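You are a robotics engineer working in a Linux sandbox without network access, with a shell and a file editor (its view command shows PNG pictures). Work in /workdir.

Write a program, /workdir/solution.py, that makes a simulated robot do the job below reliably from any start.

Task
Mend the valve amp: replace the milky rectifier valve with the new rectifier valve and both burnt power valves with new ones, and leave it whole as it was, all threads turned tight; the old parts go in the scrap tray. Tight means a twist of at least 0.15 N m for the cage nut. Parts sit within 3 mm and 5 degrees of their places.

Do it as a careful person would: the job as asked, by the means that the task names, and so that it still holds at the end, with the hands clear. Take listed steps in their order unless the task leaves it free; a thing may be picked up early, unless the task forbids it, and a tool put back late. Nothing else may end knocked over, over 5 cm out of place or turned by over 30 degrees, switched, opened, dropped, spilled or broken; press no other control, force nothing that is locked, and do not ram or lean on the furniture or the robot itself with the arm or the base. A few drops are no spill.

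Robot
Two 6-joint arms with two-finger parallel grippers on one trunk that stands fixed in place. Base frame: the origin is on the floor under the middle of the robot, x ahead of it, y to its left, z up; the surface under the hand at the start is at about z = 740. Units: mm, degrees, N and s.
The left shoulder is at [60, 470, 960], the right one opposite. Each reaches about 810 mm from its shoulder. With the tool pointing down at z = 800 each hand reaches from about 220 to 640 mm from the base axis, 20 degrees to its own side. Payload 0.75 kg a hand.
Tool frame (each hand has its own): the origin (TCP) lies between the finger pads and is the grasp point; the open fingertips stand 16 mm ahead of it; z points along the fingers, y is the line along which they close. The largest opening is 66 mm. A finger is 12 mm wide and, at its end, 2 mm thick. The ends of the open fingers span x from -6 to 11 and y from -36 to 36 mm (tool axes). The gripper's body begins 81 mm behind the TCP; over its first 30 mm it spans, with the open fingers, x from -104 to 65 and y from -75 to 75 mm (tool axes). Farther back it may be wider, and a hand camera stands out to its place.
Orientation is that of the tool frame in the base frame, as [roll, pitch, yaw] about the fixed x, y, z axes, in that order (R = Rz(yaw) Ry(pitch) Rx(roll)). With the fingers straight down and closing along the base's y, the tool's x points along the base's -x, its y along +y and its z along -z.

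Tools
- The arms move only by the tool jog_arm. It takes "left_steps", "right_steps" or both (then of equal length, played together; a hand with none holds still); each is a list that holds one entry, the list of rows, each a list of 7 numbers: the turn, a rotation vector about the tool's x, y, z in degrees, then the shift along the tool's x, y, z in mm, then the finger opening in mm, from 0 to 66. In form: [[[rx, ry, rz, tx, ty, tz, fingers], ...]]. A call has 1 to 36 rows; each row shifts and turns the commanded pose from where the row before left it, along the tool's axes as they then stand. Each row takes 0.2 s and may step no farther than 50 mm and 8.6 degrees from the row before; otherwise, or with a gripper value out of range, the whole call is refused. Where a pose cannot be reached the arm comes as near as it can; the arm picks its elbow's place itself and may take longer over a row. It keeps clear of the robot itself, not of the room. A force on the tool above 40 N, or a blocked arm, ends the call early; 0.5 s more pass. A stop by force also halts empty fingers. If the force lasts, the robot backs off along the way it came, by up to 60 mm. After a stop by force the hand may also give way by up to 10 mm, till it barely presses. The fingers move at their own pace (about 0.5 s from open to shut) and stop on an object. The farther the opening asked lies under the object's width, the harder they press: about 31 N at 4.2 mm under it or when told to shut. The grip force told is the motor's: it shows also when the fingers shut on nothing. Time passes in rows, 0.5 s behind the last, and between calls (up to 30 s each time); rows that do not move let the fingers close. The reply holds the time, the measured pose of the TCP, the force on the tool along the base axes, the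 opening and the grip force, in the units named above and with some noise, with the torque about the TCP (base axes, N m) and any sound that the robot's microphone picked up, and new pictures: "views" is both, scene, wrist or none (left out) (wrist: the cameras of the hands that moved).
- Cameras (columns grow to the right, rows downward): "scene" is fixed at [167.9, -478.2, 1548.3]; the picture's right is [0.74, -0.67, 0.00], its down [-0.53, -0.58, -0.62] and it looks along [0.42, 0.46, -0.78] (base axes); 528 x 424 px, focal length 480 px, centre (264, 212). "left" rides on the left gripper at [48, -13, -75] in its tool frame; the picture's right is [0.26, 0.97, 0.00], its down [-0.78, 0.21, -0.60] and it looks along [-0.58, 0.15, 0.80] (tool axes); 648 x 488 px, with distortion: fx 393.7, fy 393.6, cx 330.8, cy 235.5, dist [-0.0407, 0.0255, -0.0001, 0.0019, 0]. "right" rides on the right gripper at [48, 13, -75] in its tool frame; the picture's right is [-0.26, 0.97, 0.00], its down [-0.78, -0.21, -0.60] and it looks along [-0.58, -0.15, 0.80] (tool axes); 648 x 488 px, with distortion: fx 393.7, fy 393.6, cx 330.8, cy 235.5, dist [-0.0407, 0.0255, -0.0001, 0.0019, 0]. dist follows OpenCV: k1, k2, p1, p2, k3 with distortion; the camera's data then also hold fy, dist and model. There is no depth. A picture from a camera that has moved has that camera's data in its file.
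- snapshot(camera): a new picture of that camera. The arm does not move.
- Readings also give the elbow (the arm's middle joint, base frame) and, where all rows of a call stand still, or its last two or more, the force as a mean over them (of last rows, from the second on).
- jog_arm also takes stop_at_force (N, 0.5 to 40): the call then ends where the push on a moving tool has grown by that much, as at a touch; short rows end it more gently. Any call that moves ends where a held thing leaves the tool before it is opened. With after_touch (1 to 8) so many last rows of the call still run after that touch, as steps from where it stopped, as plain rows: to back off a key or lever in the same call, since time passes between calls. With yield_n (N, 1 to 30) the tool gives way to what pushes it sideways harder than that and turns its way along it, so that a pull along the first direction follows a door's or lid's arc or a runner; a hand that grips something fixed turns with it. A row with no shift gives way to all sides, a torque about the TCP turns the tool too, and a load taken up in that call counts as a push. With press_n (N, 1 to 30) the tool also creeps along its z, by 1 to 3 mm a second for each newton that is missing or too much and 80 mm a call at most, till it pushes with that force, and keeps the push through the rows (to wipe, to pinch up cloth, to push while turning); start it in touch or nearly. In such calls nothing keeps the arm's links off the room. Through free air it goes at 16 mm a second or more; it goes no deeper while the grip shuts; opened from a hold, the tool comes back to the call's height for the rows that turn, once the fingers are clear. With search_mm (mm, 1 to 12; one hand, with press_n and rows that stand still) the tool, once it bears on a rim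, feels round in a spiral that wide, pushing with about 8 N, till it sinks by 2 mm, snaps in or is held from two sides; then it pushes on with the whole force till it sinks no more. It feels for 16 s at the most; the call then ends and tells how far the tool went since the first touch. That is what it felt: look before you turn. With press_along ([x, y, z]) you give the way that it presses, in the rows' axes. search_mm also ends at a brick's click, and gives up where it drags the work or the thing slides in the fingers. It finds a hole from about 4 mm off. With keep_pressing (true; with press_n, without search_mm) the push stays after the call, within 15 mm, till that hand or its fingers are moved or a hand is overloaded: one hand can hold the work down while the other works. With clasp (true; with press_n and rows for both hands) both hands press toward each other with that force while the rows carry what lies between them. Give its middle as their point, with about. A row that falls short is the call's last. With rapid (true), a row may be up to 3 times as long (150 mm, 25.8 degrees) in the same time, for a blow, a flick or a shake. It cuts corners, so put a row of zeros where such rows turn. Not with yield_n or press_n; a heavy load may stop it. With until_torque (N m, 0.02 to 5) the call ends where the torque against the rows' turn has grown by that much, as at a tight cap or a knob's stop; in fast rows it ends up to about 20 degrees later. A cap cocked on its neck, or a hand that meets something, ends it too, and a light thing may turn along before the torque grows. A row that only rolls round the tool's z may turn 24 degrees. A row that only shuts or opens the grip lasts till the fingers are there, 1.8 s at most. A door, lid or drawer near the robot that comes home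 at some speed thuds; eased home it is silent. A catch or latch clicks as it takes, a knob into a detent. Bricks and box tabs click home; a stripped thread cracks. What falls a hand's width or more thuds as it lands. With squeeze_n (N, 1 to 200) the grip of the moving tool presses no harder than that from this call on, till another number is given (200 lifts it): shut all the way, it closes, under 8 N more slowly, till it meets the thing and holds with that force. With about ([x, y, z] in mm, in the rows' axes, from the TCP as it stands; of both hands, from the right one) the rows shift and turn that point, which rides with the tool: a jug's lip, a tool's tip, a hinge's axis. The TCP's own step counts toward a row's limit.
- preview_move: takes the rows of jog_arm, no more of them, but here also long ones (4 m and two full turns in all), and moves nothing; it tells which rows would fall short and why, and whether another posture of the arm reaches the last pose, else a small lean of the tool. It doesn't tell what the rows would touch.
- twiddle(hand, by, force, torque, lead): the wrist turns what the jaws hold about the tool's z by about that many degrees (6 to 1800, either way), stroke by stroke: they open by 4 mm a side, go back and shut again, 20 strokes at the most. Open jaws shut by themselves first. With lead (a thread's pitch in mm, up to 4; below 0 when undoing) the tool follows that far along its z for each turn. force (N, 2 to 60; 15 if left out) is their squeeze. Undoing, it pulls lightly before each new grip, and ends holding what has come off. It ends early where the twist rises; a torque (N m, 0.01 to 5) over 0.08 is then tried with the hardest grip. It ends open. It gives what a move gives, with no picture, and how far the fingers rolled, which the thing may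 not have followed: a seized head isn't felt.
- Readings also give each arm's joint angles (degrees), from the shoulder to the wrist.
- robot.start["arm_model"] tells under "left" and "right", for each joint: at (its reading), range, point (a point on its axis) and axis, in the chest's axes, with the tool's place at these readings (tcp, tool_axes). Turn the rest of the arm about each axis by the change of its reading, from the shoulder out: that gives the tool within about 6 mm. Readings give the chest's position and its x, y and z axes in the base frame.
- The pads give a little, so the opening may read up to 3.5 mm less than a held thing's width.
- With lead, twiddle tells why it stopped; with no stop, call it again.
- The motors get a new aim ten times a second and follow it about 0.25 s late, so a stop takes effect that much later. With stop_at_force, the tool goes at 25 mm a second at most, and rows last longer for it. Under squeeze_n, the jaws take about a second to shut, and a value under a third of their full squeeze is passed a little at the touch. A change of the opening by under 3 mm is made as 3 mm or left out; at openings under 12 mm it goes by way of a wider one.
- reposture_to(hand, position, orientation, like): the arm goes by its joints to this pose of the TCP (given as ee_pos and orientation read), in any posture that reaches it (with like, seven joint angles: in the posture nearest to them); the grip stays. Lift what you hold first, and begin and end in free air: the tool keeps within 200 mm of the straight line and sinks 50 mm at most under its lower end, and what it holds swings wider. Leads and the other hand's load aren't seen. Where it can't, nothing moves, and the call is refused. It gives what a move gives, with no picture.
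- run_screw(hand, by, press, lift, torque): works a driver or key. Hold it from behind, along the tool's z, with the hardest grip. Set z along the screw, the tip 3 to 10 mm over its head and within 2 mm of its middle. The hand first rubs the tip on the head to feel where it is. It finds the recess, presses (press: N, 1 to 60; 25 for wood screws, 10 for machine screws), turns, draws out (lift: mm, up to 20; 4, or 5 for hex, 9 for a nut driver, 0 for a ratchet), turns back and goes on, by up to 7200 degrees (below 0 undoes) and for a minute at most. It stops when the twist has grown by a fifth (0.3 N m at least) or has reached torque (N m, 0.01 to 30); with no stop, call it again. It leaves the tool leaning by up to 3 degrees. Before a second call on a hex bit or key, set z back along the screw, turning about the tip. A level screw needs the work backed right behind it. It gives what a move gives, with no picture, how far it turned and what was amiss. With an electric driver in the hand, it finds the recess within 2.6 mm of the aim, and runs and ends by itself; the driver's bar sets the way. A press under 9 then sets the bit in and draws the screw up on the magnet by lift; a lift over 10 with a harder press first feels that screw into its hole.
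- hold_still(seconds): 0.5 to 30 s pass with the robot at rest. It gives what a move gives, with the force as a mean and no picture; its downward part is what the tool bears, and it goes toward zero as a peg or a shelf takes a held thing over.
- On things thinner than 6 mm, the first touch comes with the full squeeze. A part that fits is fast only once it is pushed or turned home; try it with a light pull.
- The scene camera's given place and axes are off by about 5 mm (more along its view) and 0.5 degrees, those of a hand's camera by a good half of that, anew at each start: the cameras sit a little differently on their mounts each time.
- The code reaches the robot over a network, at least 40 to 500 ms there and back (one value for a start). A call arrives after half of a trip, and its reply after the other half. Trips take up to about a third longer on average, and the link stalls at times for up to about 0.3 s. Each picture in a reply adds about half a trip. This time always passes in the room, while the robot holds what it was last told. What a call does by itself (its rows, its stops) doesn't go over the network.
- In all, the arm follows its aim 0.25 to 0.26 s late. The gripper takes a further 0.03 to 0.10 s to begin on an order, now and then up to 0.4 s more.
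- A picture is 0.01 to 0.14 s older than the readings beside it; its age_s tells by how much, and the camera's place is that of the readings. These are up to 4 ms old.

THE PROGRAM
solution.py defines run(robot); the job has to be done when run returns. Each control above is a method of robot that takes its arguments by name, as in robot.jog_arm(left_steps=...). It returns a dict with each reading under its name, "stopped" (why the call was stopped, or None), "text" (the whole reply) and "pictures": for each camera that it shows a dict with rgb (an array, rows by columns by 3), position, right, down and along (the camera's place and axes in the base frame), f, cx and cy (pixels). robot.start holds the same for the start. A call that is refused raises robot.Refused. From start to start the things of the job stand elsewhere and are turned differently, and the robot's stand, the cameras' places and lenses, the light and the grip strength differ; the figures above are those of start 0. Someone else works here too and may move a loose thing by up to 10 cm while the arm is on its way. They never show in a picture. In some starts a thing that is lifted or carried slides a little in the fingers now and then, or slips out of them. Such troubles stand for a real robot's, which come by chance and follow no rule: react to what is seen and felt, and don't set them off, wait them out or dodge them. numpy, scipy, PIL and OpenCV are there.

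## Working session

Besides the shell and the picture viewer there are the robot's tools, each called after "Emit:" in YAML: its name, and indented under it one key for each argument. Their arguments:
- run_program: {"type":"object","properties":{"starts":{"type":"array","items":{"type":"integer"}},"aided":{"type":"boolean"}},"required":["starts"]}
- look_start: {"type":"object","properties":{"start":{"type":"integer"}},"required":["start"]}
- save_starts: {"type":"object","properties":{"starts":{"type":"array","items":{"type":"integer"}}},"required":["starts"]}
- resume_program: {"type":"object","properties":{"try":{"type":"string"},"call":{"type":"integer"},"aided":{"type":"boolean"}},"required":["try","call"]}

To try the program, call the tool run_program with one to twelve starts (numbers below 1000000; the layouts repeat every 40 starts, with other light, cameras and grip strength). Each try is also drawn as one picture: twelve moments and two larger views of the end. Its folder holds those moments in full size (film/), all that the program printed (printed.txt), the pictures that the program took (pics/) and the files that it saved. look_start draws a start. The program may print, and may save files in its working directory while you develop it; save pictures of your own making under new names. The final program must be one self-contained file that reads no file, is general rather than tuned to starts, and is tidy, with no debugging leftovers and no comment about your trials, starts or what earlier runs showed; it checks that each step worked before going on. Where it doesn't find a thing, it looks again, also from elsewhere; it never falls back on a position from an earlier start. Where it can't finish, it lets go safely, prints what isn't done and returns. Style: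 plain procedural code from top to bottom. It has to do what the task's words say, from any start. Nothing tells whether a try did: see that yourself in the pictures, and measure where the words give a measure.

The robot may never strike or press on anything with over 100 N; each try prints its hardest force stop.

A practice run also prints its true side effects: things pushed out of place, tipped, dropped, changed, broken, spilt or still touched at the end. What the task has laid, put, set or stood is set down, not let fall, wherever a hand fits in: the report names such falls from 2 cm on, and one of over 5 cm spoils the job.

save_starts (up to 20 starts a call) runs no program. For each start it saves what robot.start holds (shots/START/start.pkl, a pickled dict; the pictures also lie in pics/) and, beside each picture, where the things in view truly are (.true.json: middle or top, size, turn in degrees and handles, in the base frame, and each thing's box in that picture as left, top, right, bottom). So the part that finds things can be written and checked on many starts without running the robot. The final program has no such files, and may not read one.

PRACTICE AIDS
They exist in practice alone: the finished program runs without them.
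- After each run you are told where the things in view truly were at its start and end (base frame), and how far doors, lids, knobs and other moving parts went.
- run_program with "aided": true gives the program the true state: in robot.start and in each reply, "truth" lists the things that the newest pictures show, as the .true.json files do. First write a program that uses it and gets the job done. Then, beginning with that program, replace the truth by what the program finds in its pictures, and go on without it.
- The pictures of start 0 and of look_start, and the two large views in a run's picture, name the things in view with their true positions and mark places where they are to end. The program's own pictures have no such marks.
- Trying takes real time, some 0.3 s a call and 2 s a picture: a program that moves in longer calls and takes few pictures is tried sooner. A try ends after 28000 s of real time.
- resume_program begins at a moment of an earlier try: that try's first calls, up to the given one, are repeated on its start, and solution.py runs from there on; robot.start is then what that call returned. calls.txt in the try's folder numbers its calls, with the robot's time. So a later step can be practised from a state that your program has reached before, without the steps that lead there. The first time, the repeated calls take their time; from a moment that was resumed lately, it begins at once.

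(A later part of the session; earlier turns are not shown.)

```bash
cd /workdir; cat src/d_arm.py src/e_look.py
```

```text
# ---------------------------------------------------------------- the arms: geometry, true poses, moves

UPPER_ARM, FOREARM, WRIST = np.hypot(300, 60), 300.0, 200.0
LIMITS = np.array([[-170, -100, 22, -170, 8, -170], [170, 68, 170, 170, 120, 170]])
FRICTION = np.array([0.15, 1.1, 0.3, 0.05, 0.15, 0.1])       # degrees by which a joint trails its aim
STIFFNESS = np.array([2.75, 4.5, 6.3, 1.0, 2.6, 1.0])        # N m for each degree
WARP_DOUBT = np.array([3.5] * 6 + [12, 12, 4] + [1.2] * 3 + [0.3] * 3)
PADS = (3.5, 0, 8)                                           # the point of the tool at which things are gripped


class Trouble(Exception):
    """A step didn't work."""


def forward(arm, joints):
    """The tool's pose as it is read at these six joint angles."""
    waist, shoulder, elbow, twist, pitch, roll = joints
    return (upright(60, 470 * arm["side"], 960, waist) @ turn(y=shoulder) @ place(60, 0, 300) @ turn(y=elbow)
            @ upright(0, 0, FOREARM, twist) @ turn(y=pitch) @ upright(0, 0, WRIST, roll))


def backward(arm, pose):
    """The joint angles at which the tool reads this pose."""
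    x, y, z = pose[:3, 3] - WRIST * pose[:3, 2] - (60, 470 * arm["side"], 960)
    span = min(norm((x, y, z)), UPPER_ARM + FOREARM - 1e-6)
    waist, slope = np.degrees([np.arctan2(y, x), np.arctan2(np.hypot(x, y), z)])
    upper, lower = (np.degrees(np.arccos((a * a + span * span - b * b) / (2 * a * span)))
                    for a, b in ((UPPER_ARM, FOREARM), (FOREARM, UPPER_ARM)))
    shoulder = slope - upper - np.degrees(np.arctan2(60, 300))
    wrist = inv(turn(z=waist) @ turn(y=slope + lower)) @ pose
    return np.array([waist, shoulder, slope + lower - shoulder,
                     *Rotation.from_matrix(wrist[:3, :3]).as_euler("ZYZ", degrees=True)])


def true_pose(arm, joints, warp=None):
    """Where the tool truly is. The warp holds six joint offsets, a shift of the arm and a local rest."""
    warp = arm["warp"] if warp is None else warp
    return shifted(place(*warp[6:9]) @ forward(arm, joints + warp[:6]), warp[9:])


def joints_for(arm, pose):
    warp = arm["warp"]
    return backward(arm, place(*-warp[6:9]) @ pose @ inv(shifted(np.eye(4), warp[9:]))) - warp[:6]


def ease(arm, *poses):
    """How many degrees the joints stay from their limits at these poses."""
    joints = np.array([joints_for(arm, pose) for pose in poses])
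    return min((joints - LIMITS[0]).min(), (LIMITS[1] - joints).min())


def slopes_by(function, values):
    here = function(values)
    return np.array([gap_between(here, function(values + 0.01 * axis)) / 0.01 for axis in np.eye(len(values))]).T


def new_arm(robot, name):
    arm = dict(robot=robot, name=name, side=1 if name == "left" else -1, grip=66.0, gap=None, load=None, heard="",
               hand=body(np.eye(4)), warp=np.zeros(15), doubt=np.diag(WARP_DOUBT ** 2), learned=None,
               lag=np.stack([np.zeros(6), FRICTION], 1), lag_doubt=np.zeros((6, 2, 2)))
    arm["lag_doubt"][:, 0, 0], arm["lag_doubt"][:, 1, 1] = 0.3, (0.3 * FRICTION) ** 2
    note(arm, robot.start)
    arm["aim"] = forward(arm, arm["joints"])
    arm["told_mount"] = inv(arm["aim"]) @ camera_pose(robot.start["pictures"][name])
    arm["camera"] = body(arm["told_mount"], parent=arm["hand"])
    return arm


def set_joints(arm, read_pose):
    arm["joints"] = backward(arm, read_pose)
    arm["hand"]["pose"], arm["hand"]["step"] = true_pose(arm, arm["joints"]), np.zeros(6)


def note(arm, reply):
    """Takes the arm's readings from a reply."""
    name = arm["name"]
    pose = place(*reply[name + "_ee_pos"])
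    pose[:3, :3] = Rotation.from_euler("xyz", reply[name + "_orientation"], degrees=True).as_matrix()
    set_joints(arm, pose)
    if arm["gap"] != reply[name + "_finger_gap"]:
        arm["gap"] = reply[name + "_finger_gap"]
        arm["hand"]["parts"] = hand_shape(arm["gap"])
    arm["force"] = np.array(reply.get(name + "_mean force", reply[name + "_wrist_force"]))
    arm["heard"] += str(reply.get("heard", ""))


def where(arm):
    return world_pose(arm["hand"])


def play(arm, steps, rest=2, **options):
    """Plays (aimed joint angles, finger opening) steps. Tells whether they ended at a torque that was asked for."""
    rows, aim = [], arm["aim"]
    for joints, grip in steps:
        goal = forward(arm, joints)
        step = gap_between(aim, goal)
        most = 23.0 if norm(step[:5]) < 1e-6 else 8.4
        for left in range(int(max(norm(step[:3]) / 48, norm(step[3:]) / most)) + 1, 0, -1):
            step = gap_between(aim, goal) / left
            aim = shifted(aim, step)
            rows.append(([*step[3:], *step[:3], grip], aim))
    rows += [([0, 0, 0, 0, 0, 0, rows[-1][0][6]], aim)] * rest
    for first in range(0, len(rows), 36):
        chunk = rows[first:first + 36]
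        order = {arm["name"] + "_steps": [[[float(value) for value in row] for row, _ in chunk]]}
        reply = arm["robot"].jog_arm(**order, views="none", **options)
        note(arm, reply)
        arm["aim"], arm["grip"] = chunk[-1][1], chunk[-1][0][6]
        if reply["stopped"] or "out of reach" in reply["text"]:
            arm["aim"] = forward(arm, arm["joints"])
            arm["lag_doubt"][:, 0, 0] += 0.3
            if "torque grew" in str(reply["stopped"]):
                return True
            raise Trouble(f"the {arm['name']} arm was stopped: {reply['stopped'] or 'out of reach'}")
    if arm["load"] is not None and arm["gap"] < 5:
        raise Trouble(f"the {arm['load']['name']} slipped out")
    return False


def aim_for(arm, joints, way=0.0):
    """What to aim at for the soft joints to end at these angles, each coming the given way."""
    return joints + arm["lag"][:, 0] + arm["lag"][:, 1] * way


def learn_lag(arm, aim, way, moved):
    """Updates each joint's sag and friction from how far it trails its aim after a free move."""
    for joint in np.flatnonzero(way):
        doubt, slope = arm["lag_doubt"][joint], np.array([1, way[joint]])
        doubt[0, 0] += 0.004 + 0.003 * min(abs(moved[joint]), 30)
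        gain = doubt @ slope / (slope @ doubt @ slope + 0.03)
        arm["lag"][joint] += gain * (aim[joint] - arm["joints"][joint] - slope @ arm["lag"][joint])
        doubt -= np.outer(gain, slope @ doubt)


def straight(arm, start, poses, pace):
    """The joint angles that take the true tool in straight lines through the poses, `pace` mm apart."""
    path = []
    for goal in poses:
        shift, spin = goal[:3, 3] - start[:3, 3], rotvec(inv(start) @ goal)
        count = int(max(norm(shift) / pace, norm(spin) / min(pace, 7.0))) + 1
        path += [joints_for(arm, place(*share * shift) @ start @ turn(*share * spin))
                 for share in np.arange(1, count + 1) / count]
        start = goal
    return path


def lead(arm, path):
    """The steps that lead the joints along a path, ahead of their friction, and the way each goes at last."""
    steps, before, way = [], arm["joints"], np.zeros(6)
    for joints in path:
        if (joints < LIMITS[0]).any() or (joints > LIMITS[1]).any():
            raise Trouble(f"the {arm['name']} arm can't reach its place")
        moves = np.abs(joints - before) > 0.04
        way, before = np.where(moves, np.sign(joints - before), way), np.where(moves, joints, before)
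        steps.append((aim_for(arm, joints, way), arm["grip"]))
    return steps, way


def follow(arm, path):
    """Follows a path, and leaves the joints resting in the middle of their friction. Tells whether the hand is free."""
    (steps, way), before = lead(arm, path), arm["joints"]
    play(arm, steps + steps[-1:] * 3 + [(aim_for(arm, path[-1]), arm["grip"])], rest=1)
    if norm(gap_between(true_pose(arm, path[-1]), where(arm))[:3]) > 25:
        raise Trouble(f"the {arm['name']} arm met something on its way")
    free = arm["force"][2] < 5.5 and norm(arm["force"]) < 14
    if free:
        learn_lag(arm, steps[-1][0], way, arm["joints"] - before)
    return free


def miss_of(arm, pose, point=PADS):
    """How far a point of the tool is off its place at this pose, in base axes."""
    return carry(where(arm), point) - carry(pose, point)


def move(arm, *poses, pace=20.0, within=np.inf, point=PADS):
    """Moves in straight lines, and corrects till a point of the tool is within so much of its goal
    (twice that in height) or the hand touches something."""
    for _ in range(6):
        free, poses = follow(arm, straight(arm, where(arm), poses, pace)), poses[-1:]
        askew = norm(gap_between(poses[0], where(arm))[3:])
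        if not free or max(norm(miss_of(arm, poses[0], point) * (1, 1, 0.5)), askew) < within:
            break


def set_grip(arm, opening):
    aim = aim_for(arm, arm["joints"])
    play(arm, [(aim, arm["grip"]), (aim, opening)])


def push(arm, poses, force, point=PADS):
    """Leads the tool along poses at which something holds it back, so that it bears on that with an upward force."""
    path = [joints_for(arm, pose) for pose in poses]
    slopes = slopes_by(lambda joints: true_pose(arm, joints) @ place(*point), path[0])[:3]
    give = np.degrees(slopes.T @ poses[0][2, :3] * force) / 1000 / STIFFNESS
    aims = [aim_for(arm, joints + give, np.clip((joints + give - before) / 0.2, -1, 1))
            for before, joints in zip([arm["joints"]] + path, path)]
    ramp = list(np.linspace(backward(arm, arm["aim"]), aims[0], 5)[1:])
    play(arm, [(aim, arm["grip"]) for aim in ramp + aims[1:]], rest=3)


def pull(arm, height, most):
    """Draws straight up, harder and harder. Tells whether the hand rose by this height under `most` newtons."""
    start, force, rise = where(arm), 3.0, 0.0
    while -arm["force"][2] < most and force < 2 * most + 10:
        force += 3
        push(arm, [up(start, rise)], force)
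        risen = where(arm)[2, 3] - start[2, 3]
        if risen > height:
            return True
        force, rise = force - min(max(risen - rise, 0), 3), max(risen, rise)
    return False


def lower(arm, pose, most=15.0):
    """Lowers the hand toward and past the pose at which it should touch down, till it does."""
    for depth in np.arange(0, most + 1, 3.0):
        goal = up(pose, -depth)
        play(arm, lead(arm, straight(arm, where(arm), [goal], 5.0))[0], rest=3)
        if where(arm)[2, 3] > goal[2, 3] + 2 and arm["force"][2] > 2.5:
            return
    raise Trouble(f"the {arm['name']} hand found nothing to set its load on")


def surface(parts):
    """Points spread over convex parts."""
    points = []
    for shape in parts:
        corners = shape["points"][::len(shape["points"]) // 17 * 2 + 1]
        one, two = np.triu_indices(len(corners), 1)
        points += [corners] + [corners[one] + share * (corners[two] - corners[one]) for share in (0.2, 0.4, 0.6, 0.8)]
    return np.concatenate(points)


def clearance(cell, arm, poses, gap=None, but=()):
    """For each pose, how far the hand and its load would stay from the table and all else that is known, up to 30 mm."""
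    load = arm["load"]
    points = surface(hand_shape(arm["gap"] if gap is None else gap))
    if load is not None:
        points = np.concatenate([points, carry(load["pose"], surface(load["parts"]))])
    points = np.stack([carry(pose, points) for pose in poses])
    distances = np.minimum(points[..., 2] - TABLE, 30.0)
    for thing in cell["things"]:
        if not among(thing, (arm["hand"], load, *but)):
            there = carry(inv(world_pose(thing)), points)
            for shape in filter(lambda shape: shape["solid"], thing["parts"]):
                near = ((there > shape["points"].min(0) - 30) & (there < shape["points"].max(0) + 30)).all(-1)
                planes = shape["planes"]
                distances[near] = np.minimum(distances[near], (there[near] @ planes[:, :3].T + planes[:, 3]).max(1))
    return distances.min(1)


def among(thing, things):
    return any(thing is other for other in things)


def travel(cell, arm, goal):
    """Goes to a pose by the lowest way that is clear: up, over by the joints, and down."""
    start, best = where(arm), (-np.inf, None)
    room = min(18.0, *clearance(cell, arm, [start, goal]) - 2)
    top, rises = max(start[2, 3], goal[2, 3]), (0, 30, 60, 100, 150, 210)
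    heights = [(top + one, top + two) for one in rises for two in rises]
    for one, two in [(start[2, 3], goal[2, 3])] + sorted(heights, key=lambda pair: (max(pair), -min(pair))):
        ends = up(start, one - start[2, 3]), up(goal, two - goal[2, 3])
        if ease(arm, *ends) < 0:
            continue
        one, two = (joints_for(arm, pose) for pose in ends)
        over = list(np.linspace(one, two, int(np.abs((two - one) * (1.5, 1.5, 1.2, 1, 1, 1)).max() / 6) + 2))
        path = straight(arm, start, ends[:1], 30) + over + straight(arm, ends[1], [goal], 30)
        checks = [true_pose(arm, joints) for a, b in zip(path, path[1:]) for joints in (a, (a + b) / 2)]
        best = max(best, (clearance(cell, arm, checks).min(), path), key=lambda way: way[0])
        if best[0] > room:
            break
    if best[0] < min(room, 8.0):
        raise Trouble(f"the {arm['name']} arm finds no clear way")
    follow(arm, best[1])


# ---------------------------------------------------------------- looking: what is where, and where the hands truly are

ON_TABLE = (5, 5, 0, 0, 0, 3)
IN_HAND = (1.5, 0.6, 1.5, 0.7, 2.5, 0.7)
IN_PLACE = (0.5, 0.5, 0.5, 0.2, 0.2, 0.1)


def warp_slopes(arm):
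    return slopes_by(lambda warp: true_pose(arm, arm["joints"], warp), arm["warp"])


def facing(arm, target, way, tilt, distance):
    """The hand's pose at which its camera sees the target between the fingertips, from this far."""
    pose, eye = hand_pose(0, 0, 0, way, tilt), arm["told_mount"][:3, 3]
    sight = ((0, 0, 10) - eye) / norm((0, 0, 10) - eye)
    return place(*target - carry(pose, eye + distance * sight)) @ pose


def photograph(arm):
    """Takes a picture with a hand's camera and frees the hand for a fit by the doubt about its pose."""
    picture = arm["robot"].snapshot(camera=arm["name"])["pictures"][arm["name"]]
    away = 1e3 if arm["learned"] is None else norm(gap_between(arm["learned"], where(arm)) * (1, 1, 1, 3, 3, 3))
    keep = np.where(np.arange(15) < 9, 1, 0.9 * np.exp(-away / 150))
    arm["warp"] *= keep
    arm["doubt"] = np.outer(keep, keep) * arm["doubt"] + np.diag((1 - keep ** 2) * WARP_DOUBT ** 2)
    set_joints(arm, camera_pose(picture) @ inv(arm["told_mount"]))
    slopes = warp_slopes(arm)
    arm["hand"]["spread"] = 1.2 * np.sqrt(np.diag(slopes @ arm["doubt"] @ slopes.T))
    return picture


def learn_warp(arm):
    """Changes the warp so that it gives the hand's fitted pose."""
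    seen = where(arm)
    for _ in range(3):
        slopes = warp_slopes(arm)
        link = arm["doubt"] @ slopes.T
        arm["warp"] += link @ inv(slopes @ link) @ gap_between(true_pose(arm, arm["joints"]), seen)
    noise = 9 * arm["hand"]["doubt"] + np.diag([0.04] * 3 + [0.005] * 3)
    arm["doubt"] -= link @ inv(slopes @ link + noise) @ link.T
    arm["hand"]["pose"], arm["hand"]["step"], arm["learned"] = seen, np.zeros(6), seen


def fix(thing, keep=True):
    """Ends a thing's fit: it stays as fitted, or else as it was."""
    if keep:
        thing["pose"] = own_pose(thing)
    thing["step"], thing["spread"] = np.zeros(6), np.zeros(6)


def attach(thing, parent, held=False):
    pose = world_pose(thing)
    thing.update(pose=pose if parent is None else inv(world_pose(parent)) @ pose, parent=parent, held=held)


def root_of(thing):
    return thing if thing["parent"] is None else root_of(thing["parent"])


def share_matched(things):
    return sum(thing["match"] * thing["seen"] for thing in things) / (sum(thing["seen"] for thing in things) + 6)


def matches(cell, thing):
    """Whether a thing, with what stands on it, fitted the last pictures."""
    return share_matched([other for other in cell["things"] if thing is other or thing is other["parent"]]) > 0.5


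def look(cell, arms, loose=(), reach=0.0, yaws=(0,)):
    """Fits the hands and the loose (thing, spread) pairs to new pictures of these hands' cameras. With a reach,
    the first loose thing is also sought that far around. Tells whether the hands and that thing fit;
    a poor fit changes nothing."""
    roots = [cell["amp"], cell["left"]["hand"], cell["right"]["hand"]] + [root_of(thing) for thing, _ in loose]
    things = [thing for thing in cell["things"] if among(root_of(thing), roots)]
    views = [(photograph(arm), arm["camera"], things) for arm in arms]
    before = [thing["pose"] for thing, _ in loose]
    for thing, spread in loose:
        thing["spread"] = np.array(spread, float)

    def fits(share):
        return share_matched(things) > share and all(matches(cell, thing) for thing, _ in loose[:1])

    search(views)
    for unsure in (things, [thing for thing, _ in loose]):
        if unsure and not fits(0.62):
            for thing in unsure:
                thing["spread"] *= 2.5
            search(views)
    if reach and not fits(0.5):
        for thing, spread in loose:
            thing["spread"] = np.array(spread, float)
        hunt(views[:1], loose[0][0], [turn(z=heading(before[0]) + yaw) for yaw in yaws], reach)
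    good = fits(0.5)
    for (thing, _), pose in zip(loose, before):
        thing["pose"] = thing["pose"] if good else pose
        fix(thing, good and matches(cell, thing))
    for arm in arms:
        if good:
            learn_warp(arm)
        fix(arm["hand"], False)
    return good


def calibrate_camera(arm):
    """Finds how the camera truly sits, from the fingers in its pictures at several openings."""
    robot, name = arm["robot"], arm["name"]
    shots = [(robot.start["pictures"][name], robot.start[name + "_finger_gap"])]
    for opening in (20, 42, 66):
        set_grip(arm, opening)
        shots.append((robot.snapshot(camera=name)["pictures"][name], arm["gap"]))
    arm["told_mount"] = inv(forward(arm, arm["joints"])) @ camera_pose(shots[-1][0])
    camera = body(arm["told_mount"], spread=[2.6] * 3 + [0.3] * 3)
    fingers = [body(np.eye(4), hand_shape(gap, (-1, 0, -2))) for _, gap in shots]
    search([(picture, camera, [pair]) for (picture, _), pair in zip(shots, fingers)], 8)
    arm["camera"]["pose"] = own_pose(camera)
    return share_matched(fingers) > 0.65


def find_amp(cell, arm):
    """Seeks the amp with a hand's camera. Gives the hand's pose in the amp's axes, and the amp's pose."""
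    for y, way in ((0, 30), (-90, 25), (90, 30), (0, 45)):
        travel(cell, arm, facing(arm, (520, y, TABLE + 40), -way * arm["side"], 8, 450))
        if not calibrate_camera(arm):
            continue
        picture = photograph(arm)
        amp = body(place(520, 0, TABLE), amp_shape(), spread=(8, 8, 0, 0, 0, 3))
        cage = body(place(z=DECK), cage_shape(), amp)
        arm["hand"]["spread"] = np.array([6, 6, 6, 3, 3, 1.0])
        hunt([(picture, arm["camera"], [arm["hand"], amp, cage])], amp, [turn(z=yaw) for yaw in range(-30, 31, 4)], 170, 10)
        hand = inv(own_pose(amp)) @ where(arm)
        fix(arm["hand"], False)
        if amp["seen"] > 100 and min(share_matched([amp]), share_matched([cage])) > 0.5 and share_matched([amp, cage]) > 0.65:
            return hand, own_pose(amp)
    raise Trouble("the amp wasn't found")
```

```bash
cd /workdir; cat src/f_job.py src/g_run.py
```

```text
# ---------------------------------------------------------------- handling things

def bearing(arm, pose):
    """The compass direction from an arm's shoulder to a place."""
    return np.degrees(np.arctan2(pose[1, 3] - 470 * arm["side"], pose[0, 3] - 60))


def park(cell, arm):
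    travel(cell, arm, hand_pose(320, 300 * arm["side"], 1020, -30 * arm["side"], 10))


def find(cell, arm, thing):
    """Looks for a thing on the table around where it should be, and again from elsewhere."""
    yaws = [0] if thing is cell["nut"] else range(-40, 41, 5)
    for x, y, aside in ((0, 0, 0), (-70, 0, -30), (0, 90, 25), (0, -90, -25), (70, 0, 30)):
        middle = place(x, y, 30) @ thing["pose"]
        lookout = facing(arm, middle[:3, 3], bearing(arm, middle) + aside, 0, 380)
        if ease(arm, lookout) > 3:
            travel(cell, arm, lookout)
            if look(cell, [arm], [(thing, ON_TABLE)], 140, yaws):
                return
    raise Trouble(f"the {thing['name']} wasn't found")


def sight(cell, arm, thing):
    """Looks at a thing from nearby. Tells whether it is still about where it was."""
    root = root_of(thing)
    loose = [(root, ON_TABLE)] * (root is not cell["amp"]) + [(thing, IN_PLACE)] * (root is not thing)
    return look(cell, [arm], loose) and matches(cell, thing)


def grip_at(height, way, tilt):
    """A hand's pose, in a thing's axes, that has the pads on its upright axis."""
    return hand_pose(0, 0, height, way, tilt) @ inv(place(*PADS))


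def choose_grip(cell, arm, thing, grips, goals):
    """The first of these grips on a thing that leaves the joints and the fingers the most room, here and at its goals."""
    def merit(grip):
        pose = world_pose(thing) @ grip
        poses = [pose, pose @ place(z=-35), pose @ place(z=-70), up(pose, 35)] + [goal @ grip for goal in goals]
        return min(20, ease(arm, *poses), 3 * clearance(cell, arm, poses, thing["width"] + 16, [thing]).min())

    best = max(grips, key=merit)
    if merit(best) < 1:
        raise Trouble(f"the {thing['name']} can't be reached")
    return best


def approach(cell, arm, thing, grips, goals=()):
    """Brings the open fingers around a thing, by sight. Gives the grip that it chose."""
    for _ in range(3):
        grip = choose_grip(cell, arm, thing, grips, goals)
        travel(cell, arm, world_pose(thing) @ grip @ place(z=-70))
        if sight(cell, arm, thing):
            move(arm, world_pose(thing) @ grip @ place(z=-35), within=3)
            if sight(cell, arm, thing):
                set_grip(arm, thing["width"] + 16)
                move(arm, world_pose(thing) @ grip, pace=10, within=1.6)
                return grip
            move(arm, where(arm) @ place(z=-40))
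        find(cell, arm, root_of(thing))
    raise Trouble(f"the {thing['name']} isn't in its place")


def lift(arm, thing, grip, height, most):
    """Shuts the fingers on a thing and draws it up. Tells whether it rose by this height under `most` newtons."""
    set_grip(arm, 0)
    if abs(arm["gap"] + 1.6 - thing["width"]) > 2.6:
        raise Trouble(f"the fingers missed the {thing['name']}")
    in_hand = inv(where(arm)) @ world_pose(thing)
    in_hand[1, 3] -= carry(in_hand @ grip, PADS)[1]
    if not pull(arm, height, most):
        return False
    thing.update(pose=in_hand, parent=arm["hand"], held=True)
    arm["load"] = thing
    arm["lag_doubt"][:, 0, 0] += 0.1
    move(arm, up(where(arm), 34 - height), pace=10)
    return True


def take(cell, arm, thing, grips, goals=(), most=32):
    """Takes a thing up out of its place, unless the hand holds it already."""
    if arm["load"] is not thing and not lift(arm, thing, approach(cell, arm, thing, grips, goals), 14, most):
        raise Trouble(f"the {thing['name']} is held fast")


def let_go(arm, parent, slack):
    """Opens the fingers by so much; the load stays on its new parent."""
    if arm["load"] is not None:
        attach(arm["load"], parent)
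    arm["load"] = None
    arm["lag_doubt"][:, 0, 0] += 0.1
    set_grip(arm, min(arm["gap"] + slack, 66))


def release(arm, parent=None):
    """Lets go and backs away."""
    let_go(arm, parent, 16)
    move(arm, up(where(arm) @ place(z=-45), 25), pace=12)
    set_grip(arm, 66)


def set_aside(cell, arm, spot):
    """Stands the load on the table."""
    thing = arm["load"]
    travel(cell, arm, up(spot, 40) @ inv(thing["pose"]))
    look(cell, [arm], [(thing, IN_HAND)])
    move(arm, up(spot, 12) @ inv(thing["pose"]), within=4)
    lower(arm, spot @ inv(thing["pose"]))
    release(arm)
    thing["pose"] = upright(*thing["pose"][:2, 3], TABLE, heading(thing["pose"]))
    if not sight(cell, arm, thing):
        find(cell, arm, thing)


def mate(cell, arms, home, depth):
    """Lines the first arm's load up over its home on the amp, by sight, and feels it onto what guides it there.
    `depth` is how far above its home it first touches. Gives the hand's pose that has it home."""
    arm, thing = arms[0], arms[0]["load"]

    def goal(height, x=0.0, y=0.0):
        return place(x, y, height) @ cell["amp"]["pose"] @ home @ inv(thing["pose"])

    seen = False
    for height in (depth + 14, depth + 5, depth + 5, depth + 5, depth + 5):
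        move(arm, goal(height), pace=10, within=3.0 if height > depth + 5 else 1.0, point=thing["pose"][:3, 3])
        if look(cell, arms, [(thing, IN_HAND)]):
            seen = True
            if height == depth + 5 and norm(miss_of(arm, goal(height), thing["pose"][:3, 3])[:2]) < 1.2:
                break
    if not seen:
        raise Trouble(f"the {thing['name']} can't be seen in the fingers")
    for radius in (0, 0, 1.5, 2.5, 3.5):
        angles = np.radians(np.arange(0, 541, 30)) if radius else ()
        ring = [goal(depth - 2, radius * np.cos(a), radius * np.sin(a)) for a in angles]
        push(arm, [goal(depth - 2), *ring, goal(depth - 2)], -3, thing["pose"][:3, 3])
        if miss_of(arm, goal(depth), thing["pose"][:3, 3])[2] < -2.5:
            return goal(0)
    raise Trouble(f"the {thing['name']} didn't go on")


def is_home(cell, arms, thing, home, spread):
    """Looks whether a thing that was let go sits at its home on the amp."""
    thing["pose"] = home.copy()
    seen = look(cell, arms, [(thing, spread)])
    return seen and norm(gap_between(home, thing["pose"])[:3]) < 2.2 and lean(thing["pose"]) < 3.5


# ---------------------------------------------------------------- the steps of the job

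NUT_GRIP = hand_pose(0, 0, 13.5, 90, 15) @ place(-2, 0, -10)
CAGE_GRIPS = [grip_at(114, 90, tilt) for tilt in (40, 44, 48)]
NUT_HOME, CAGE_HOME = place(0, STUD, DECK + 3), place(z=DECK)
THREAD = 6.0                      # how high the nut rises on the stud before it comes free, at 1 mm a turn


def survey(cell):
    """Finds the amp with both hands, then the scrap tray to its left and the holder of new valves to its right."""
    arms = cell["left"], cell["right"]
    cell["things"] = [arm["hand"] for arm in arms]
    hands, (one, two) = zip(*[find_amp(cell, arm) for arm in arms])
    amp = body(shifted(one, gap_between(one, two) / 2), amp_shape(), name="amp")
    for arm, hand in zip(arms, hands):
        arm["hand"]["pose"] = amp["pose"] @ hand
        learn_warp(arm)
    tray = body(amp["pose"] @ place(0, 300), tray_shape(), name="scrap tray")
    holder = body(amp["pose"] @ place(-20, -250), holder_shape(), name="valve holder")
    cage = body(CAGE_HOME, cage_shape(), amp, name="cage", width=15.0)
    nut = body(NUT_HOME, nut_shape(), amp, name="nut", width=24.0)
    old = [body(place(0, y, SEATED), valve_shape(kind, False), amp, name="old valve", kind=kind, width=2 * kind["glass"])
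           for y, kind in zip(SOCKETS, KINDS)]
    new = [body(place(x, 0, 4), valve_shape(kind, True), holder, name="new valve", kind=kind, width=2 * kind["glass"])
           for x, kind in zip(SLOTS, KINDS)]
    cell.update(amp=amp, tray=tray, holder=holder, cage=cage, nut=nut, old=old, new=new)
    cell["things"] += [amp, tray, holder, cage, nut, *old, *new]
    find(cell, cell["left"], tray)
    find(cell, cell["right"], holder)
    park(cell, cell["left"])


def twirl(arm, nut, way, rounds, torque):
    """Turns the nut by rounds of three strokes of the wrist, an eighth of a turn each; way 1 tightens.
    The hand ends open. Tells whether the nut resisted with this torque."""
    pose = world_pose(nut["parent"]) @ place(0, STUD, nut["pose"][2, 3]) @ NUT_GRIP
    move(arm, pose, within=1.5)
    aim, half = aim_for(arm, joints_for(arm, pose)), np.eye(6)[5] * 30 * way
    regrip = [(aim - half, 33), (aim - half, 33), (aim - half, 0)]
    stroke = [(aim + half, 0), (aim + half, 0), (aim + half, 33)]
    for _ in range(rounds):
        play(arm, regrip, rest=0)
        if abs(arm["gap"] + 1.6 - nut["width"]) > 5:
            raise Trouble("the fingers missed the nut")
        if play(arm, (stroke + regrip) * 2 + stroke, rest=0, until_torque=torque):
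            set_grip(arm, 33)
            return True
        nut["pose"][2, 3] = np.clip(nut["pose"][2, 3] - way * 3 / 8, NUT_HOME[2, 3], NUT_HOME[2, 3] + THREAD)
    play(arm, [(aim, 33)])
    return False


def take_nut_off(cell):
    right, nut = cell["right"], cell["nut"]
    if nut["parent"] is cell["amp"]:
        approach(cell, right, nut, [NUT_GRIP])
        for count in range(12):
            twirl(right, nut, -1, 3, 1.5)
            if count >= 5 and lift(right, nut, NUT_GRIP, 5, 7):
                break
            set_grip(right, 33)
        else:
            raise Trouble("the nut doesn't come off")
    if right["load"] is nut:
        set_aside(cell, right, cell["amp"]["pose"] @ place(-130, -60))


def take_cage_off(cell):
    right, cage = cell["right"], cell["cage"]
    if cage["parent"] is not None:
        take(cell, right, cage, CAGE_GRIPS, [cell["amp"]["pose"] @ up(CAGE_HOME, 115)], 15)
        for height in (45, 110):
            move(right, cell["amp"]["pose"] @ up(CAGE_HOME, height) @ inv(cage["pose"]), pace=10, within=4)
        set_aside(cell, right, cell["amp"]["pose"] @ place(-230, 0))
    park(cell, right)


def scrap_valve(cell, number):
    left, tray, valve = cell["left"], cell["tray"], cell["old"][number]
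    kind, way = valve["kind"], bearing(left, world_pose(valve)) - heading(world_pose(valve))
    take(cell, left, valve, [grip_at(kind["height"] - 26, way, tilt) for tilt in range(42, 55, 2)])

    def lay():
        pose = hand_pose(0, 0, 0, 180, -40)
        middle, base = carry(pose @ valve["pose"], [(0, 0, kind["height"] / 2), (0, 0, 12)])
        return tray["pose"] @ place(-middle[0], 38 * (1 - number) - middle[1], 4 + kind["base"] - base[2]) @ pose

    travel(cell, left, up(lay(), 70))
    if not look(cell, [left], [(tray, ON_TABLE), (valve, IN_HAND)]):
        find(cell, left, tray)
        travel(cell, left, up(lay(), 70))
    move(left, up(lay(), 40), up(lay(), 14), pace=15, within=3)
    lower(left, lay())
    let_go(left, tray, 9)
    move(left, up(where(left), 60), pace=15)
    set_grip(left, 66)
    move(left, up(where(left), 50))
    look(cell, [left], [(valve, (8, 8, 4, 8, 8, 0)), (tray, ON_TABLE)])
    cell["things"] = [thing for thing in cell["things"] if thing is not valve]


def fit_valve(cell, number):
    left, right, amp, valve = cell["left"], cell["right"], cell["amp"], cell["new"][number]
    home = place(0, SOCKETS[number], SEATED)
    park(cell, left)
    grips = [grip_at(valve["kind"]["height"] - 26, way, tilt) for tilt in (30, 24, 36, 18, 12) for way in (55, 65, 45)]
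    take(cell, right, valve, grips, [amp["pose"] @ up(home, height) for height in (0, 60)])
    travel(cell, right, amp["pose"] @ up(home, 40) @ inv(valve["pose"]))
    travel(cell, left, facing(left, carry(amp["pose"] @ home, (0, 0, 25)), -50, 15, 280))
    goal = mate(cell, [right, left], home, 12)
    right["heard"] = ""
    for force in range(6, 43, 4):
        push(right, [goal], -force)
        if "snap" in right["heard"] or right["force"][2] > 30:
            break
    snapped = "snap" in right["heard"]
    release(right, amp)
    if not is_home(cell, [right, left], valve, home, (1, 1, 3, 2, 2, 0)) and not snapped:
        raise Trouble("a new valve isn't down in its socket")


def put_cage_on(cell):
    left, right, amp, cage = cell["left"], cell["right"], cell["amp"], cell["cage"]
    park(cell, left)
    take(cell, right, cage, CAGE_GRIPS, [amp["pose"] @ up(CAGE_HOME, height) for height in (0, 115)])
    travel(cell, right, amp["pose"] @ up(CAGE_HOME, 112) @ inv(cage["pose"]))
    travel(cell, left, facing(left, carry(amp["pose"], (0, 50, 110)), -35, 15, 330))
    for height in (105, 60):
        look(cell, [right, left], [(cage, IN_HAND)])
        move(right, amp["pose"] @ up(CAGE_HOME, height) @ inv(cage["pose"]), pace=10, within=2.5)
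    lower(right, mate(cell, [right, left], CAGE_HOME, 14))
    release(right, amp)
    if not is_home(cell, [right, left], cage, CAGE_HOME, (2, 2, 3, 2, 2, 1)):
        raise Trouble("the cage isn't down on the amp")


def put_nut_on(cell):
    right, amp, nut = cell["right"], cell["amp"], cell["nut"]
    park(cell, cell["left"])
    way = heading(amp["pose"]) - heading(world_pose(nut))
    take(cell, right, nut, [turn(z=way + aside) @ NUT_GRIP for aside in (-30, 0, -60, -90, 30)])
    nut["pose"] = nut["pose"] @ turn(z=heading(inv(nut["pose"])) - heading(NUT_GRIP))
    travel(cell, right, amp["pose"] @ up(NUT_HOME, 40) @ inv(nut["pose"]))
    push(right, [up(mate(cell, [right], NUT_HOME, 12.5), THREAD - 1)], -3)
    release(right, amp)
    if not is_home(cell, [right], nut, up(NUT_HOME, THREAD), (1.5, 1.5, 2, 1, 1, 0)):
        raise Trouble("the nut isn't on its stud")


def tighten_nut(cell):
    """Runs the nut down till it is seen to be down and resists more twist than the job asks for, three times over."""
    right, nut = cell["right"], cell["nut"]
    approach(cell, right, nut, [NUT_GRIP])
    for _ in range(10):
        firm = all(twirl(right, nut, 1, rounds, 0.2) for rounds in (3, 1, 1))
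        nut["pose"] = place(0, STUD, nut["pose"][2, 3])
        look(cell, [right], [(nut, (0, 0, 1.5, 0, 0, 0))])
        if firm and nut["pose"][2, 3] < NUT_HOME[2, 3] + 1.8:
            return release(right)
    raise Trouble("the nut doesn't come tight")


STEPS = [("find the amp, the scrap tray and the new valves", survey),
         ("take the cage nut off", take_nut_off),
         ("take the cage off", take_cage_off),
         ("scrap the milky rectifier valve", scrap_valve, 0),
         ("scrap the first burnt power valve", scrap_valve, 1),
         ("scrap the second burnt power valve", scrap_valve, 2),
         ("fit the new rectifier valve", fit_valve, 0),
         ("fit the first new power valve", fit_valve, 1),
         ("fit the second new power valve", fit_valve, 2),
         ("put the cage back", put_cage_on),
         ("put the cage nut back", put_nut_on),
         ("turn the cage nut tight", tighten_nut)]


# ---------------------------------------------------------------- the job as a whole

def recover(cell):
    """After trouble: frees the hands from the work, and notes a load that is gone."""
    for arm in cell["left"], cell["right"]:
        note(arm, arm["robot"].hold_still(seconds=0.5))
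        if arm["load"] is not None and arm["gap"] > 5:
            pull(arm, 20, 12)
        elif arm["gap"] < 60:
            release(arm)


def attempt(robot, cell, step, *arguments):
    """Does a step, beginning it anew after trouble. Tells whether it worked."""
    for count in range(4):
        try:
            if count:
                recover(cell)
            step(cell, *arguments)
            return True
        except (Trouble, robot.Refused) as trouble:
            print(f"Trouble: {trouble}.")
    return False


def run(robot):
    cell = dict(left=new_arm(robot, "left"), right=new_arm(robot, "right"))
    cell["things"] = [cell["left"]["hand"], cell["right"]["hand"]]
    for number, (_, *step) in enumerate(STEPS):
        if not attempt(robot, cell, *step):
            print("Not done:", "; ".join(text for text, *_ in STEPS[number:]) + ".")
            break
    else:
        print("The amp is mended.")
    for name in "left", "right":
        attempt(robot, cell, park, cell[name])
```

```bash
cd /workdir; cat dev/hook.py; cat dev/sol_full.py; cat dev/dry.py; cat /tmp/two.sh
```

```text
"""dev harness: logs calls, saves overlays of all fits, checkpoints"""
import sys, pickle, time, os, glob, cv2, numpy as np
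import main as m, viz
np.set_printoptions(precision=1,suppress=True,linewidth=220)
S=dict(calls=0,looks=0,robot=None,t=0,views=None,obs=[],base=0)
_tr=open('trace.txt','a')
def tr(*a): print(f"[{S['calls']} {S['t']:.0f}s]",*a,file=_tr,flush=True)
def say(*a): print(f"[{S['calls']}]",*a); tr(*a)
class Robot:
    def __init__(s,r): s._r=r; s.start=r.start; s.Refused=r.Refused; S['robot']=s
    def __reduce__(s): return (get_robot,())
    def __getattr__(s,n):
        f=getattr(s._r,n)
        def call(**k):
            r=f(**k); S['calls']+=1; S['t']=r.get('t',S['t']); S['reply']=r
            if r.get('truth'): S['truth']=r['truth']
            if n!='snapshot':
                h=k.get('hand') or ('left' if 'left_steps' in k else 'right')
                rows=k.get(h+'_steps',[[]])[0]
                extra={a:b for a,b in r.items() if not a.startswith(('left_','right_','chest','left joints','right joints')) and a not in('stopped','text','t','pictures','truth')}
                tr(S.get('why') if n=='jog_arm' else n,h[0],len(rows),{a:b for a,b in k.items() if 'steps' not in a and a not in ('views','hand')} or '',np.array(r[h+'_ee_pos']),'F',np.array(r.get(h+'_mean force',r[h+'_wrist_force'])),'Tz',r[h+'_wrist_torque'][2],'gap',r[h+'_finger_gap'],r['stopped'] or '',extra or '')
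            return r
        return call
def get_robot(): return S['robot']
_refine=m.refine
def refine(views,*a,**k):
    S['views']=views; return _refine(views,*a,**k)
m.refine=refine
def name_of(cell,t):
    for k,v in cell.items():
        if v is t: return k
        if isinstance(v,list) and k!='things':
            for i,w in enumerate(v):
                if w is t: return f'{k}{i}'
    return '?'
def save_views(tag):
    key=(S['calls'],tuple(np.round(m.world_pose(t)[:3,3],2).tobytes() for t in S['views'][0][2]))
    if key==S.get('saved'): return
    S['saved']=key
    for i,v in enumerate(S['views']):
        cv2.imwrite(f"fit_{S['calls']:03d}_{i}.jpg",viz.draw(v,text=f"{S['calls']} {tag}"),[1,92])
_fix=m.fix
def fix(*a,**k):
    if sys._getframe(1).f_code.co_name=='find_amp': save_views('find_amp')
    if S.get('pending'): save_views(S['pending']); S['pending']=None
    return _fix(*a,**k)
m.fix=fix
_look=m.look
def look(cell,arms,loose=(),*a,**k):
    t=time.time(); before=[m.where(x) for x in arms]; lb=[x['pose'] for x,_ in loose]
    caller=sys._getframe(1).f_code.co_name
    S['pending']=caller; S['raw']=''
    ok=_look(cell,arms,loose,*a,**k)
    tr('LOOK',caller,'ok' if ok else 'FAILED',f"amp {cell['amp']['match']:.2f}/{cell['amp']['seen']}",*[f"{x['name'][0]}{m.gap_between(b,m.where(x))}" for x,b in zip(arms,before)],
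       *[f"{name_of(cell,x)} {x['match']:.2f}/{x['seen']} d{m.gap_between(b,x['pose'])}" for (x,_),b in zip(loose,lb)],f'{time.time()-t:.1f}s')
    S['pending']=None
    if caller=='tighten_nut': truth('cage nut')
    if not ok: print(f"[{S['calls']}] look failed in",caller)
    S['obs'].append(dict(call=S['calls'],caller=caller,ok=ok,amp=cell['amp']['pose'],seen=cell['amp']['seen']*cell['amp']['match'],
        arms={x['name']:dict(joints=x['joints'],pose=m.where(x),gap=x['gap'],mount=x['camera']['pose'],doubt=x['hand']['doubt'].copy()) for x in arms},
        hands={n:(m.where(cell[n]),cell[n]['gap']) for n in('left','right')},
        things={name_of(cell,x):m.world_pose(x) for x in S['views'][0][2]}))
    pickle.dump(S['obs'],open('obs.pkl','wb'))
    return ok
m.look=look
def checkpoint(cell,name):
    pickle.dump(({k:v for k,v in cell.items() if k!='stop'},S['calls']),open(f'ck_{name}.pkl','wb')); tr('checkpoint',name)
def restore(run,name):
    cell,S['calls']=pickle.load(open(f'/workdir/runs/{run}/ck_{name}.pkl','rb'))
    for t in cell['things']:
        if 'kind' in t: t['kind']=m.RECTIFIER if t['kind']['height']>85 else m.POWER; t['parts']=m.valve_shape(t['kind'],'new' in t['name'])
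        elif hasattr(m,t.get('name',' ').split(' ')[-1]+'_shape'): t['parts']=getattr(m,t['name'].split(' ')[-1]+'_shape')()
    return cell
def rel(cell,pose): return m.gap_between(cell['amp']['pose'],pose)
def snap(robot,cam): return robot.snapshot(camera=cam)
def truth(*words):
    for t in S.get('truth',[]):
        if any(w in t['name'] for w in words): tr('  truth',t['name'],t.get('centre',t.get('top')),t.get('yaw'),t.get('tilt'))

_play=m.play
S['plays']=[]
def play(arm,steps,*a,**k):
    S['why']=stack()
    res=_play(arm,steps,*a,**k)
    S['plays'].append(dict(call=S['calls'],name=arm['name'],aim=m.backward(arm,arm['aim']),steps=steps[-3:],joints=arm['joints'],force=arm['force'],lag=arm['lag'].copy(),warp=arm['warp'].copy(),caller=S['why']))
    pickle.dump(S['plays'],open('plays.pkl','wb'))
    return res
def stack():
    f=sys._getframe(2); n=[]
    while f and f.f_code.co_filename.endswith('main.py'): n.append(f.f_code.co_name); f=f.f_back
    return '<'.join([x for x in n if x!='follow'][:2])
m.play=play

_cal=m.calibrate_camera
def calibrate_camera(arm):
    ok=_cal(arm); tr('CAL',arm['name'],ok,m.gap_between(arm['told_mount'],arm['camera']['pose']),[round(v[2][0]['match'],2) for v in S['views']]); return ok
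m.calibrate_camera=calibrate_camera
_home=m.is_home
def is_home(cell,arms,thing,home,spread):
    ok=_home(cell,arms,thing,home,spread); tr('HOME',name_of(cell,thing),ok,m.gap_between(home,thing['pose'])); return ok
m.is_home=is_home

_twirl=m.twirl
def twirl(arm,nut,*a):
    r=_twirl(arm,nut,*a); tr('TWIRL',a,r,f"z {nut['pose'][2,3]-57:.1f}"); return r
m.twirl=twirl

_attempt=m.attempt
def attempt(robot,cell,step,*a):
    ok=_attempt(robot,cell,step,*a)
    for k,s in enumerate(m.STEPS):
        if s[1] is step and tuple(s[2:])==a and ok: checkpoint(cell,f's{k}')
    return ok
m.attempt=attempt
_recover=m.recover
def recover(cell):
    S['trouble']=S.get('trouble',0)+1
    checkpoint(cell,f"t{S['calls']}")
    r=S['robot'].snapshot(camera='scene'); tr('RECOVER'); truth('valve','cage','tray')
    return _recover(cell)
m.recover=recover
m.print=say

# ---- injected drops: S['drop']=mm of carrying after which the fingers let the load fall
_play2=m.play
def play2(arm,steps,*a,**k):
    if S.get('drop') is not None and arm['load'] is not None:
        p=m.forward(arm,m.backward(arm,arm['aim']))[:3,3]
        for i,(j,g) in enumerate(steps):
            q=m.forward(arm,j)[:3,3]; S['drop']-=np.linalg.norm(q-p); p=q
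            if S['drop']<0:
                S['drop']=None; o=arm['gap']+7; n=len(steps)-1
                tr('INJECT DROP',arm['load']['name'],q)
                steps=steps[:i]+[(steps[i][0],o),(steps[min(i+1,n)][0],o)]+[(steps[min(i+1,n)][0],o)]*2+[(steps[min(i+1,n)][0],0)]*4
                break
    return _play2(arm,steps,*a,**k)
def stack():
    f=sys._getframe(3); n=[]
    while f and f.f_code.co_filename.endswith('main.py'): n.append(f.f_code.co_name); f=f.f_back
    return '<'.join([x for x in n if x!='follow'][:2])
m.play=play2
import sys; sys.path.insert(0,'/workdir/dev')
import hook
import main as m
def run(robot):
    m.run(hook.Robot(robot))
"""kinematic dry run of the job: ideal arms, looks always succeed"""
import sys,pickle,time,json,glob; sys.path.insert(0,'/workdir/dev')
import main as m; from main import *
np.set_printoptions(precision=0,suppress=True,linewidth=200)
def holder_of(s):
    for f in glob.glob(f'/workdir/shots/{s}/pics/*.true.json'):
        j=json.load(open(f)); j=j if isinstance(j,list) else j.get('things',j)
        for t in j:
            if t['name']=='valve holder': return upright(*t['centre'][:2],740,t['yaw']+90)
    return upright(545,-307,740,-6)
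LOG=[]; CELL=[None]; CHECK=False; WIDTH={'left':0,'right':0}
def play(arm,steps,rest=2,**k):
    f=sys._getframe(1); n=[]
    while f and f.f_code.co_filename.endswith('main.py'): n.append(f.f_code.co_name); f=f.f_back
    poses=[true_pose(arm,j) for j,_ in steps]
    c=clearance(CELL[0],arm,poses).min() if CHECK else 0
    set_joints(arm,forward(arm,steps[-1][0])); arm['aim']=forward(arm,steps[-1][0]); arm['grip']=steps[-1][1]
    arm['gap']=max(steps[-1][1],WIDTH[arm['name']]); arm['hand']['parts']=hand_shape(arm['gap']); arm['force']=np.zeros(3); arm['heard']='snap'
    LOG.append(f"{arm['name'][0]} {'<'.join(x for x in n if x!='follow')} n={len(steps)} top={max(p[2,3] for p in poses):.0f} {where(arm)[:3,3]} q{arm['joints']} c={c:.0f}")
def look(cell,arms,loose=(),*a,**k):
    for t in cell['things']: t['match'],t['seen']=1,100
    if loose and loose[0][0] is cell['holder']: cell['holder']['pose']=HOLDER[0]
    if loose and loose[0][0] is cell['tray']: cell['tray']['pose']=TRAY[0]
    return True
_lift=m.lift
def lift(arm,t,*a): WIDTH[arm['name']]=t['width']-1.6; return _lift(arm,t,*a)
def pull(arm,h,most): move(arm,up(where(arm),h)); return True
def lower(arm,pose,most=15): move(arm,pose)
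def find_amp(cell,arm):
    travel(cell, arm, facing(arm, (520, 0, TABLE + 40), -30 * arm["side"], 8, 450))
    return inv(place(501,-50,740))@where(arm),place(501,-50,740)
m.play=play; m.look=look; m.lift=lift; m.pull=pull; m.lower=lower; m.learn_lag=lambda *a:None; m.find_amp=find_amp; m.learn_warp=lambda a:None
m.push=lambda arm,poses,f,p=None: move(arm,up(poses[-1],-3))
_cg=m.choose_grip; GR=[]
def choose_grip(cell,arm,t,grips,goals):
    g=_cg(cell,arm,t,grips,goals); P=world_pose(t)@g
    GR.append(f"{t['name'][:3]} {(heading(g)+180)%360:.0f}/{180-lean(g):.0f}:{ease(arm,P,P@place(z=-70),*[x@g for x in goals]):.0f}"); return g
m.choose_grip=choose_grip
HOLDER=[None]; TRAY=[place(537,230,740)]
def dry(start,rng=None,after=None,steps=None):
    class R: pass
    r=R(); r.start=pickle.load(open(f'/workdir/shots/{start}/start.pkl','rb'))
    cell=CELL[0]=dict(left=new_arm(r,'left'),right=new_arm(r,'right')); LOG.clear(); GR.clear(); HOLDER[0]=holder_of(start)
    for a in cell.values():
        a['lag']*=0
        if rng is not None: a['warp'][:9]=rng.normal(size=9)*[1.5,.8,1,3.5,2,2.5,12,10,3]; set_joints(a,forward(a,a['joints']))
    for k,(text,step,*args) in enumerate(STEPS[:steps]):
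        try:
            step(cell,*args)
            if after: after(cell,k)
        except Trouble as t: return f'{text}: {t} | '+LOG[-1]
if __name__=='__main__':
    for s in map(int,sys.argv[1:]):
        t=time.time(); print(s,holder_of(s)[:2,3],round(heading(holder_of(s))),dry(s,np.random.default_rng(s),steps=11),*GR[4:],flush=True)
export OMP_NUM_THREADS=1 OPENBLAS_NUM_THREADS=1; f=$1; shift; (timeout 570 python3 $f 0 2 "$@" > /tmp/s0.txt 2>&1 &  timeout 570 python3 $f 1 2 "$@" > /tmp/s1.txt 2>&1; wait); cat /tmp/s0.txt /tmp/s1.txt | sort -k2,2
```

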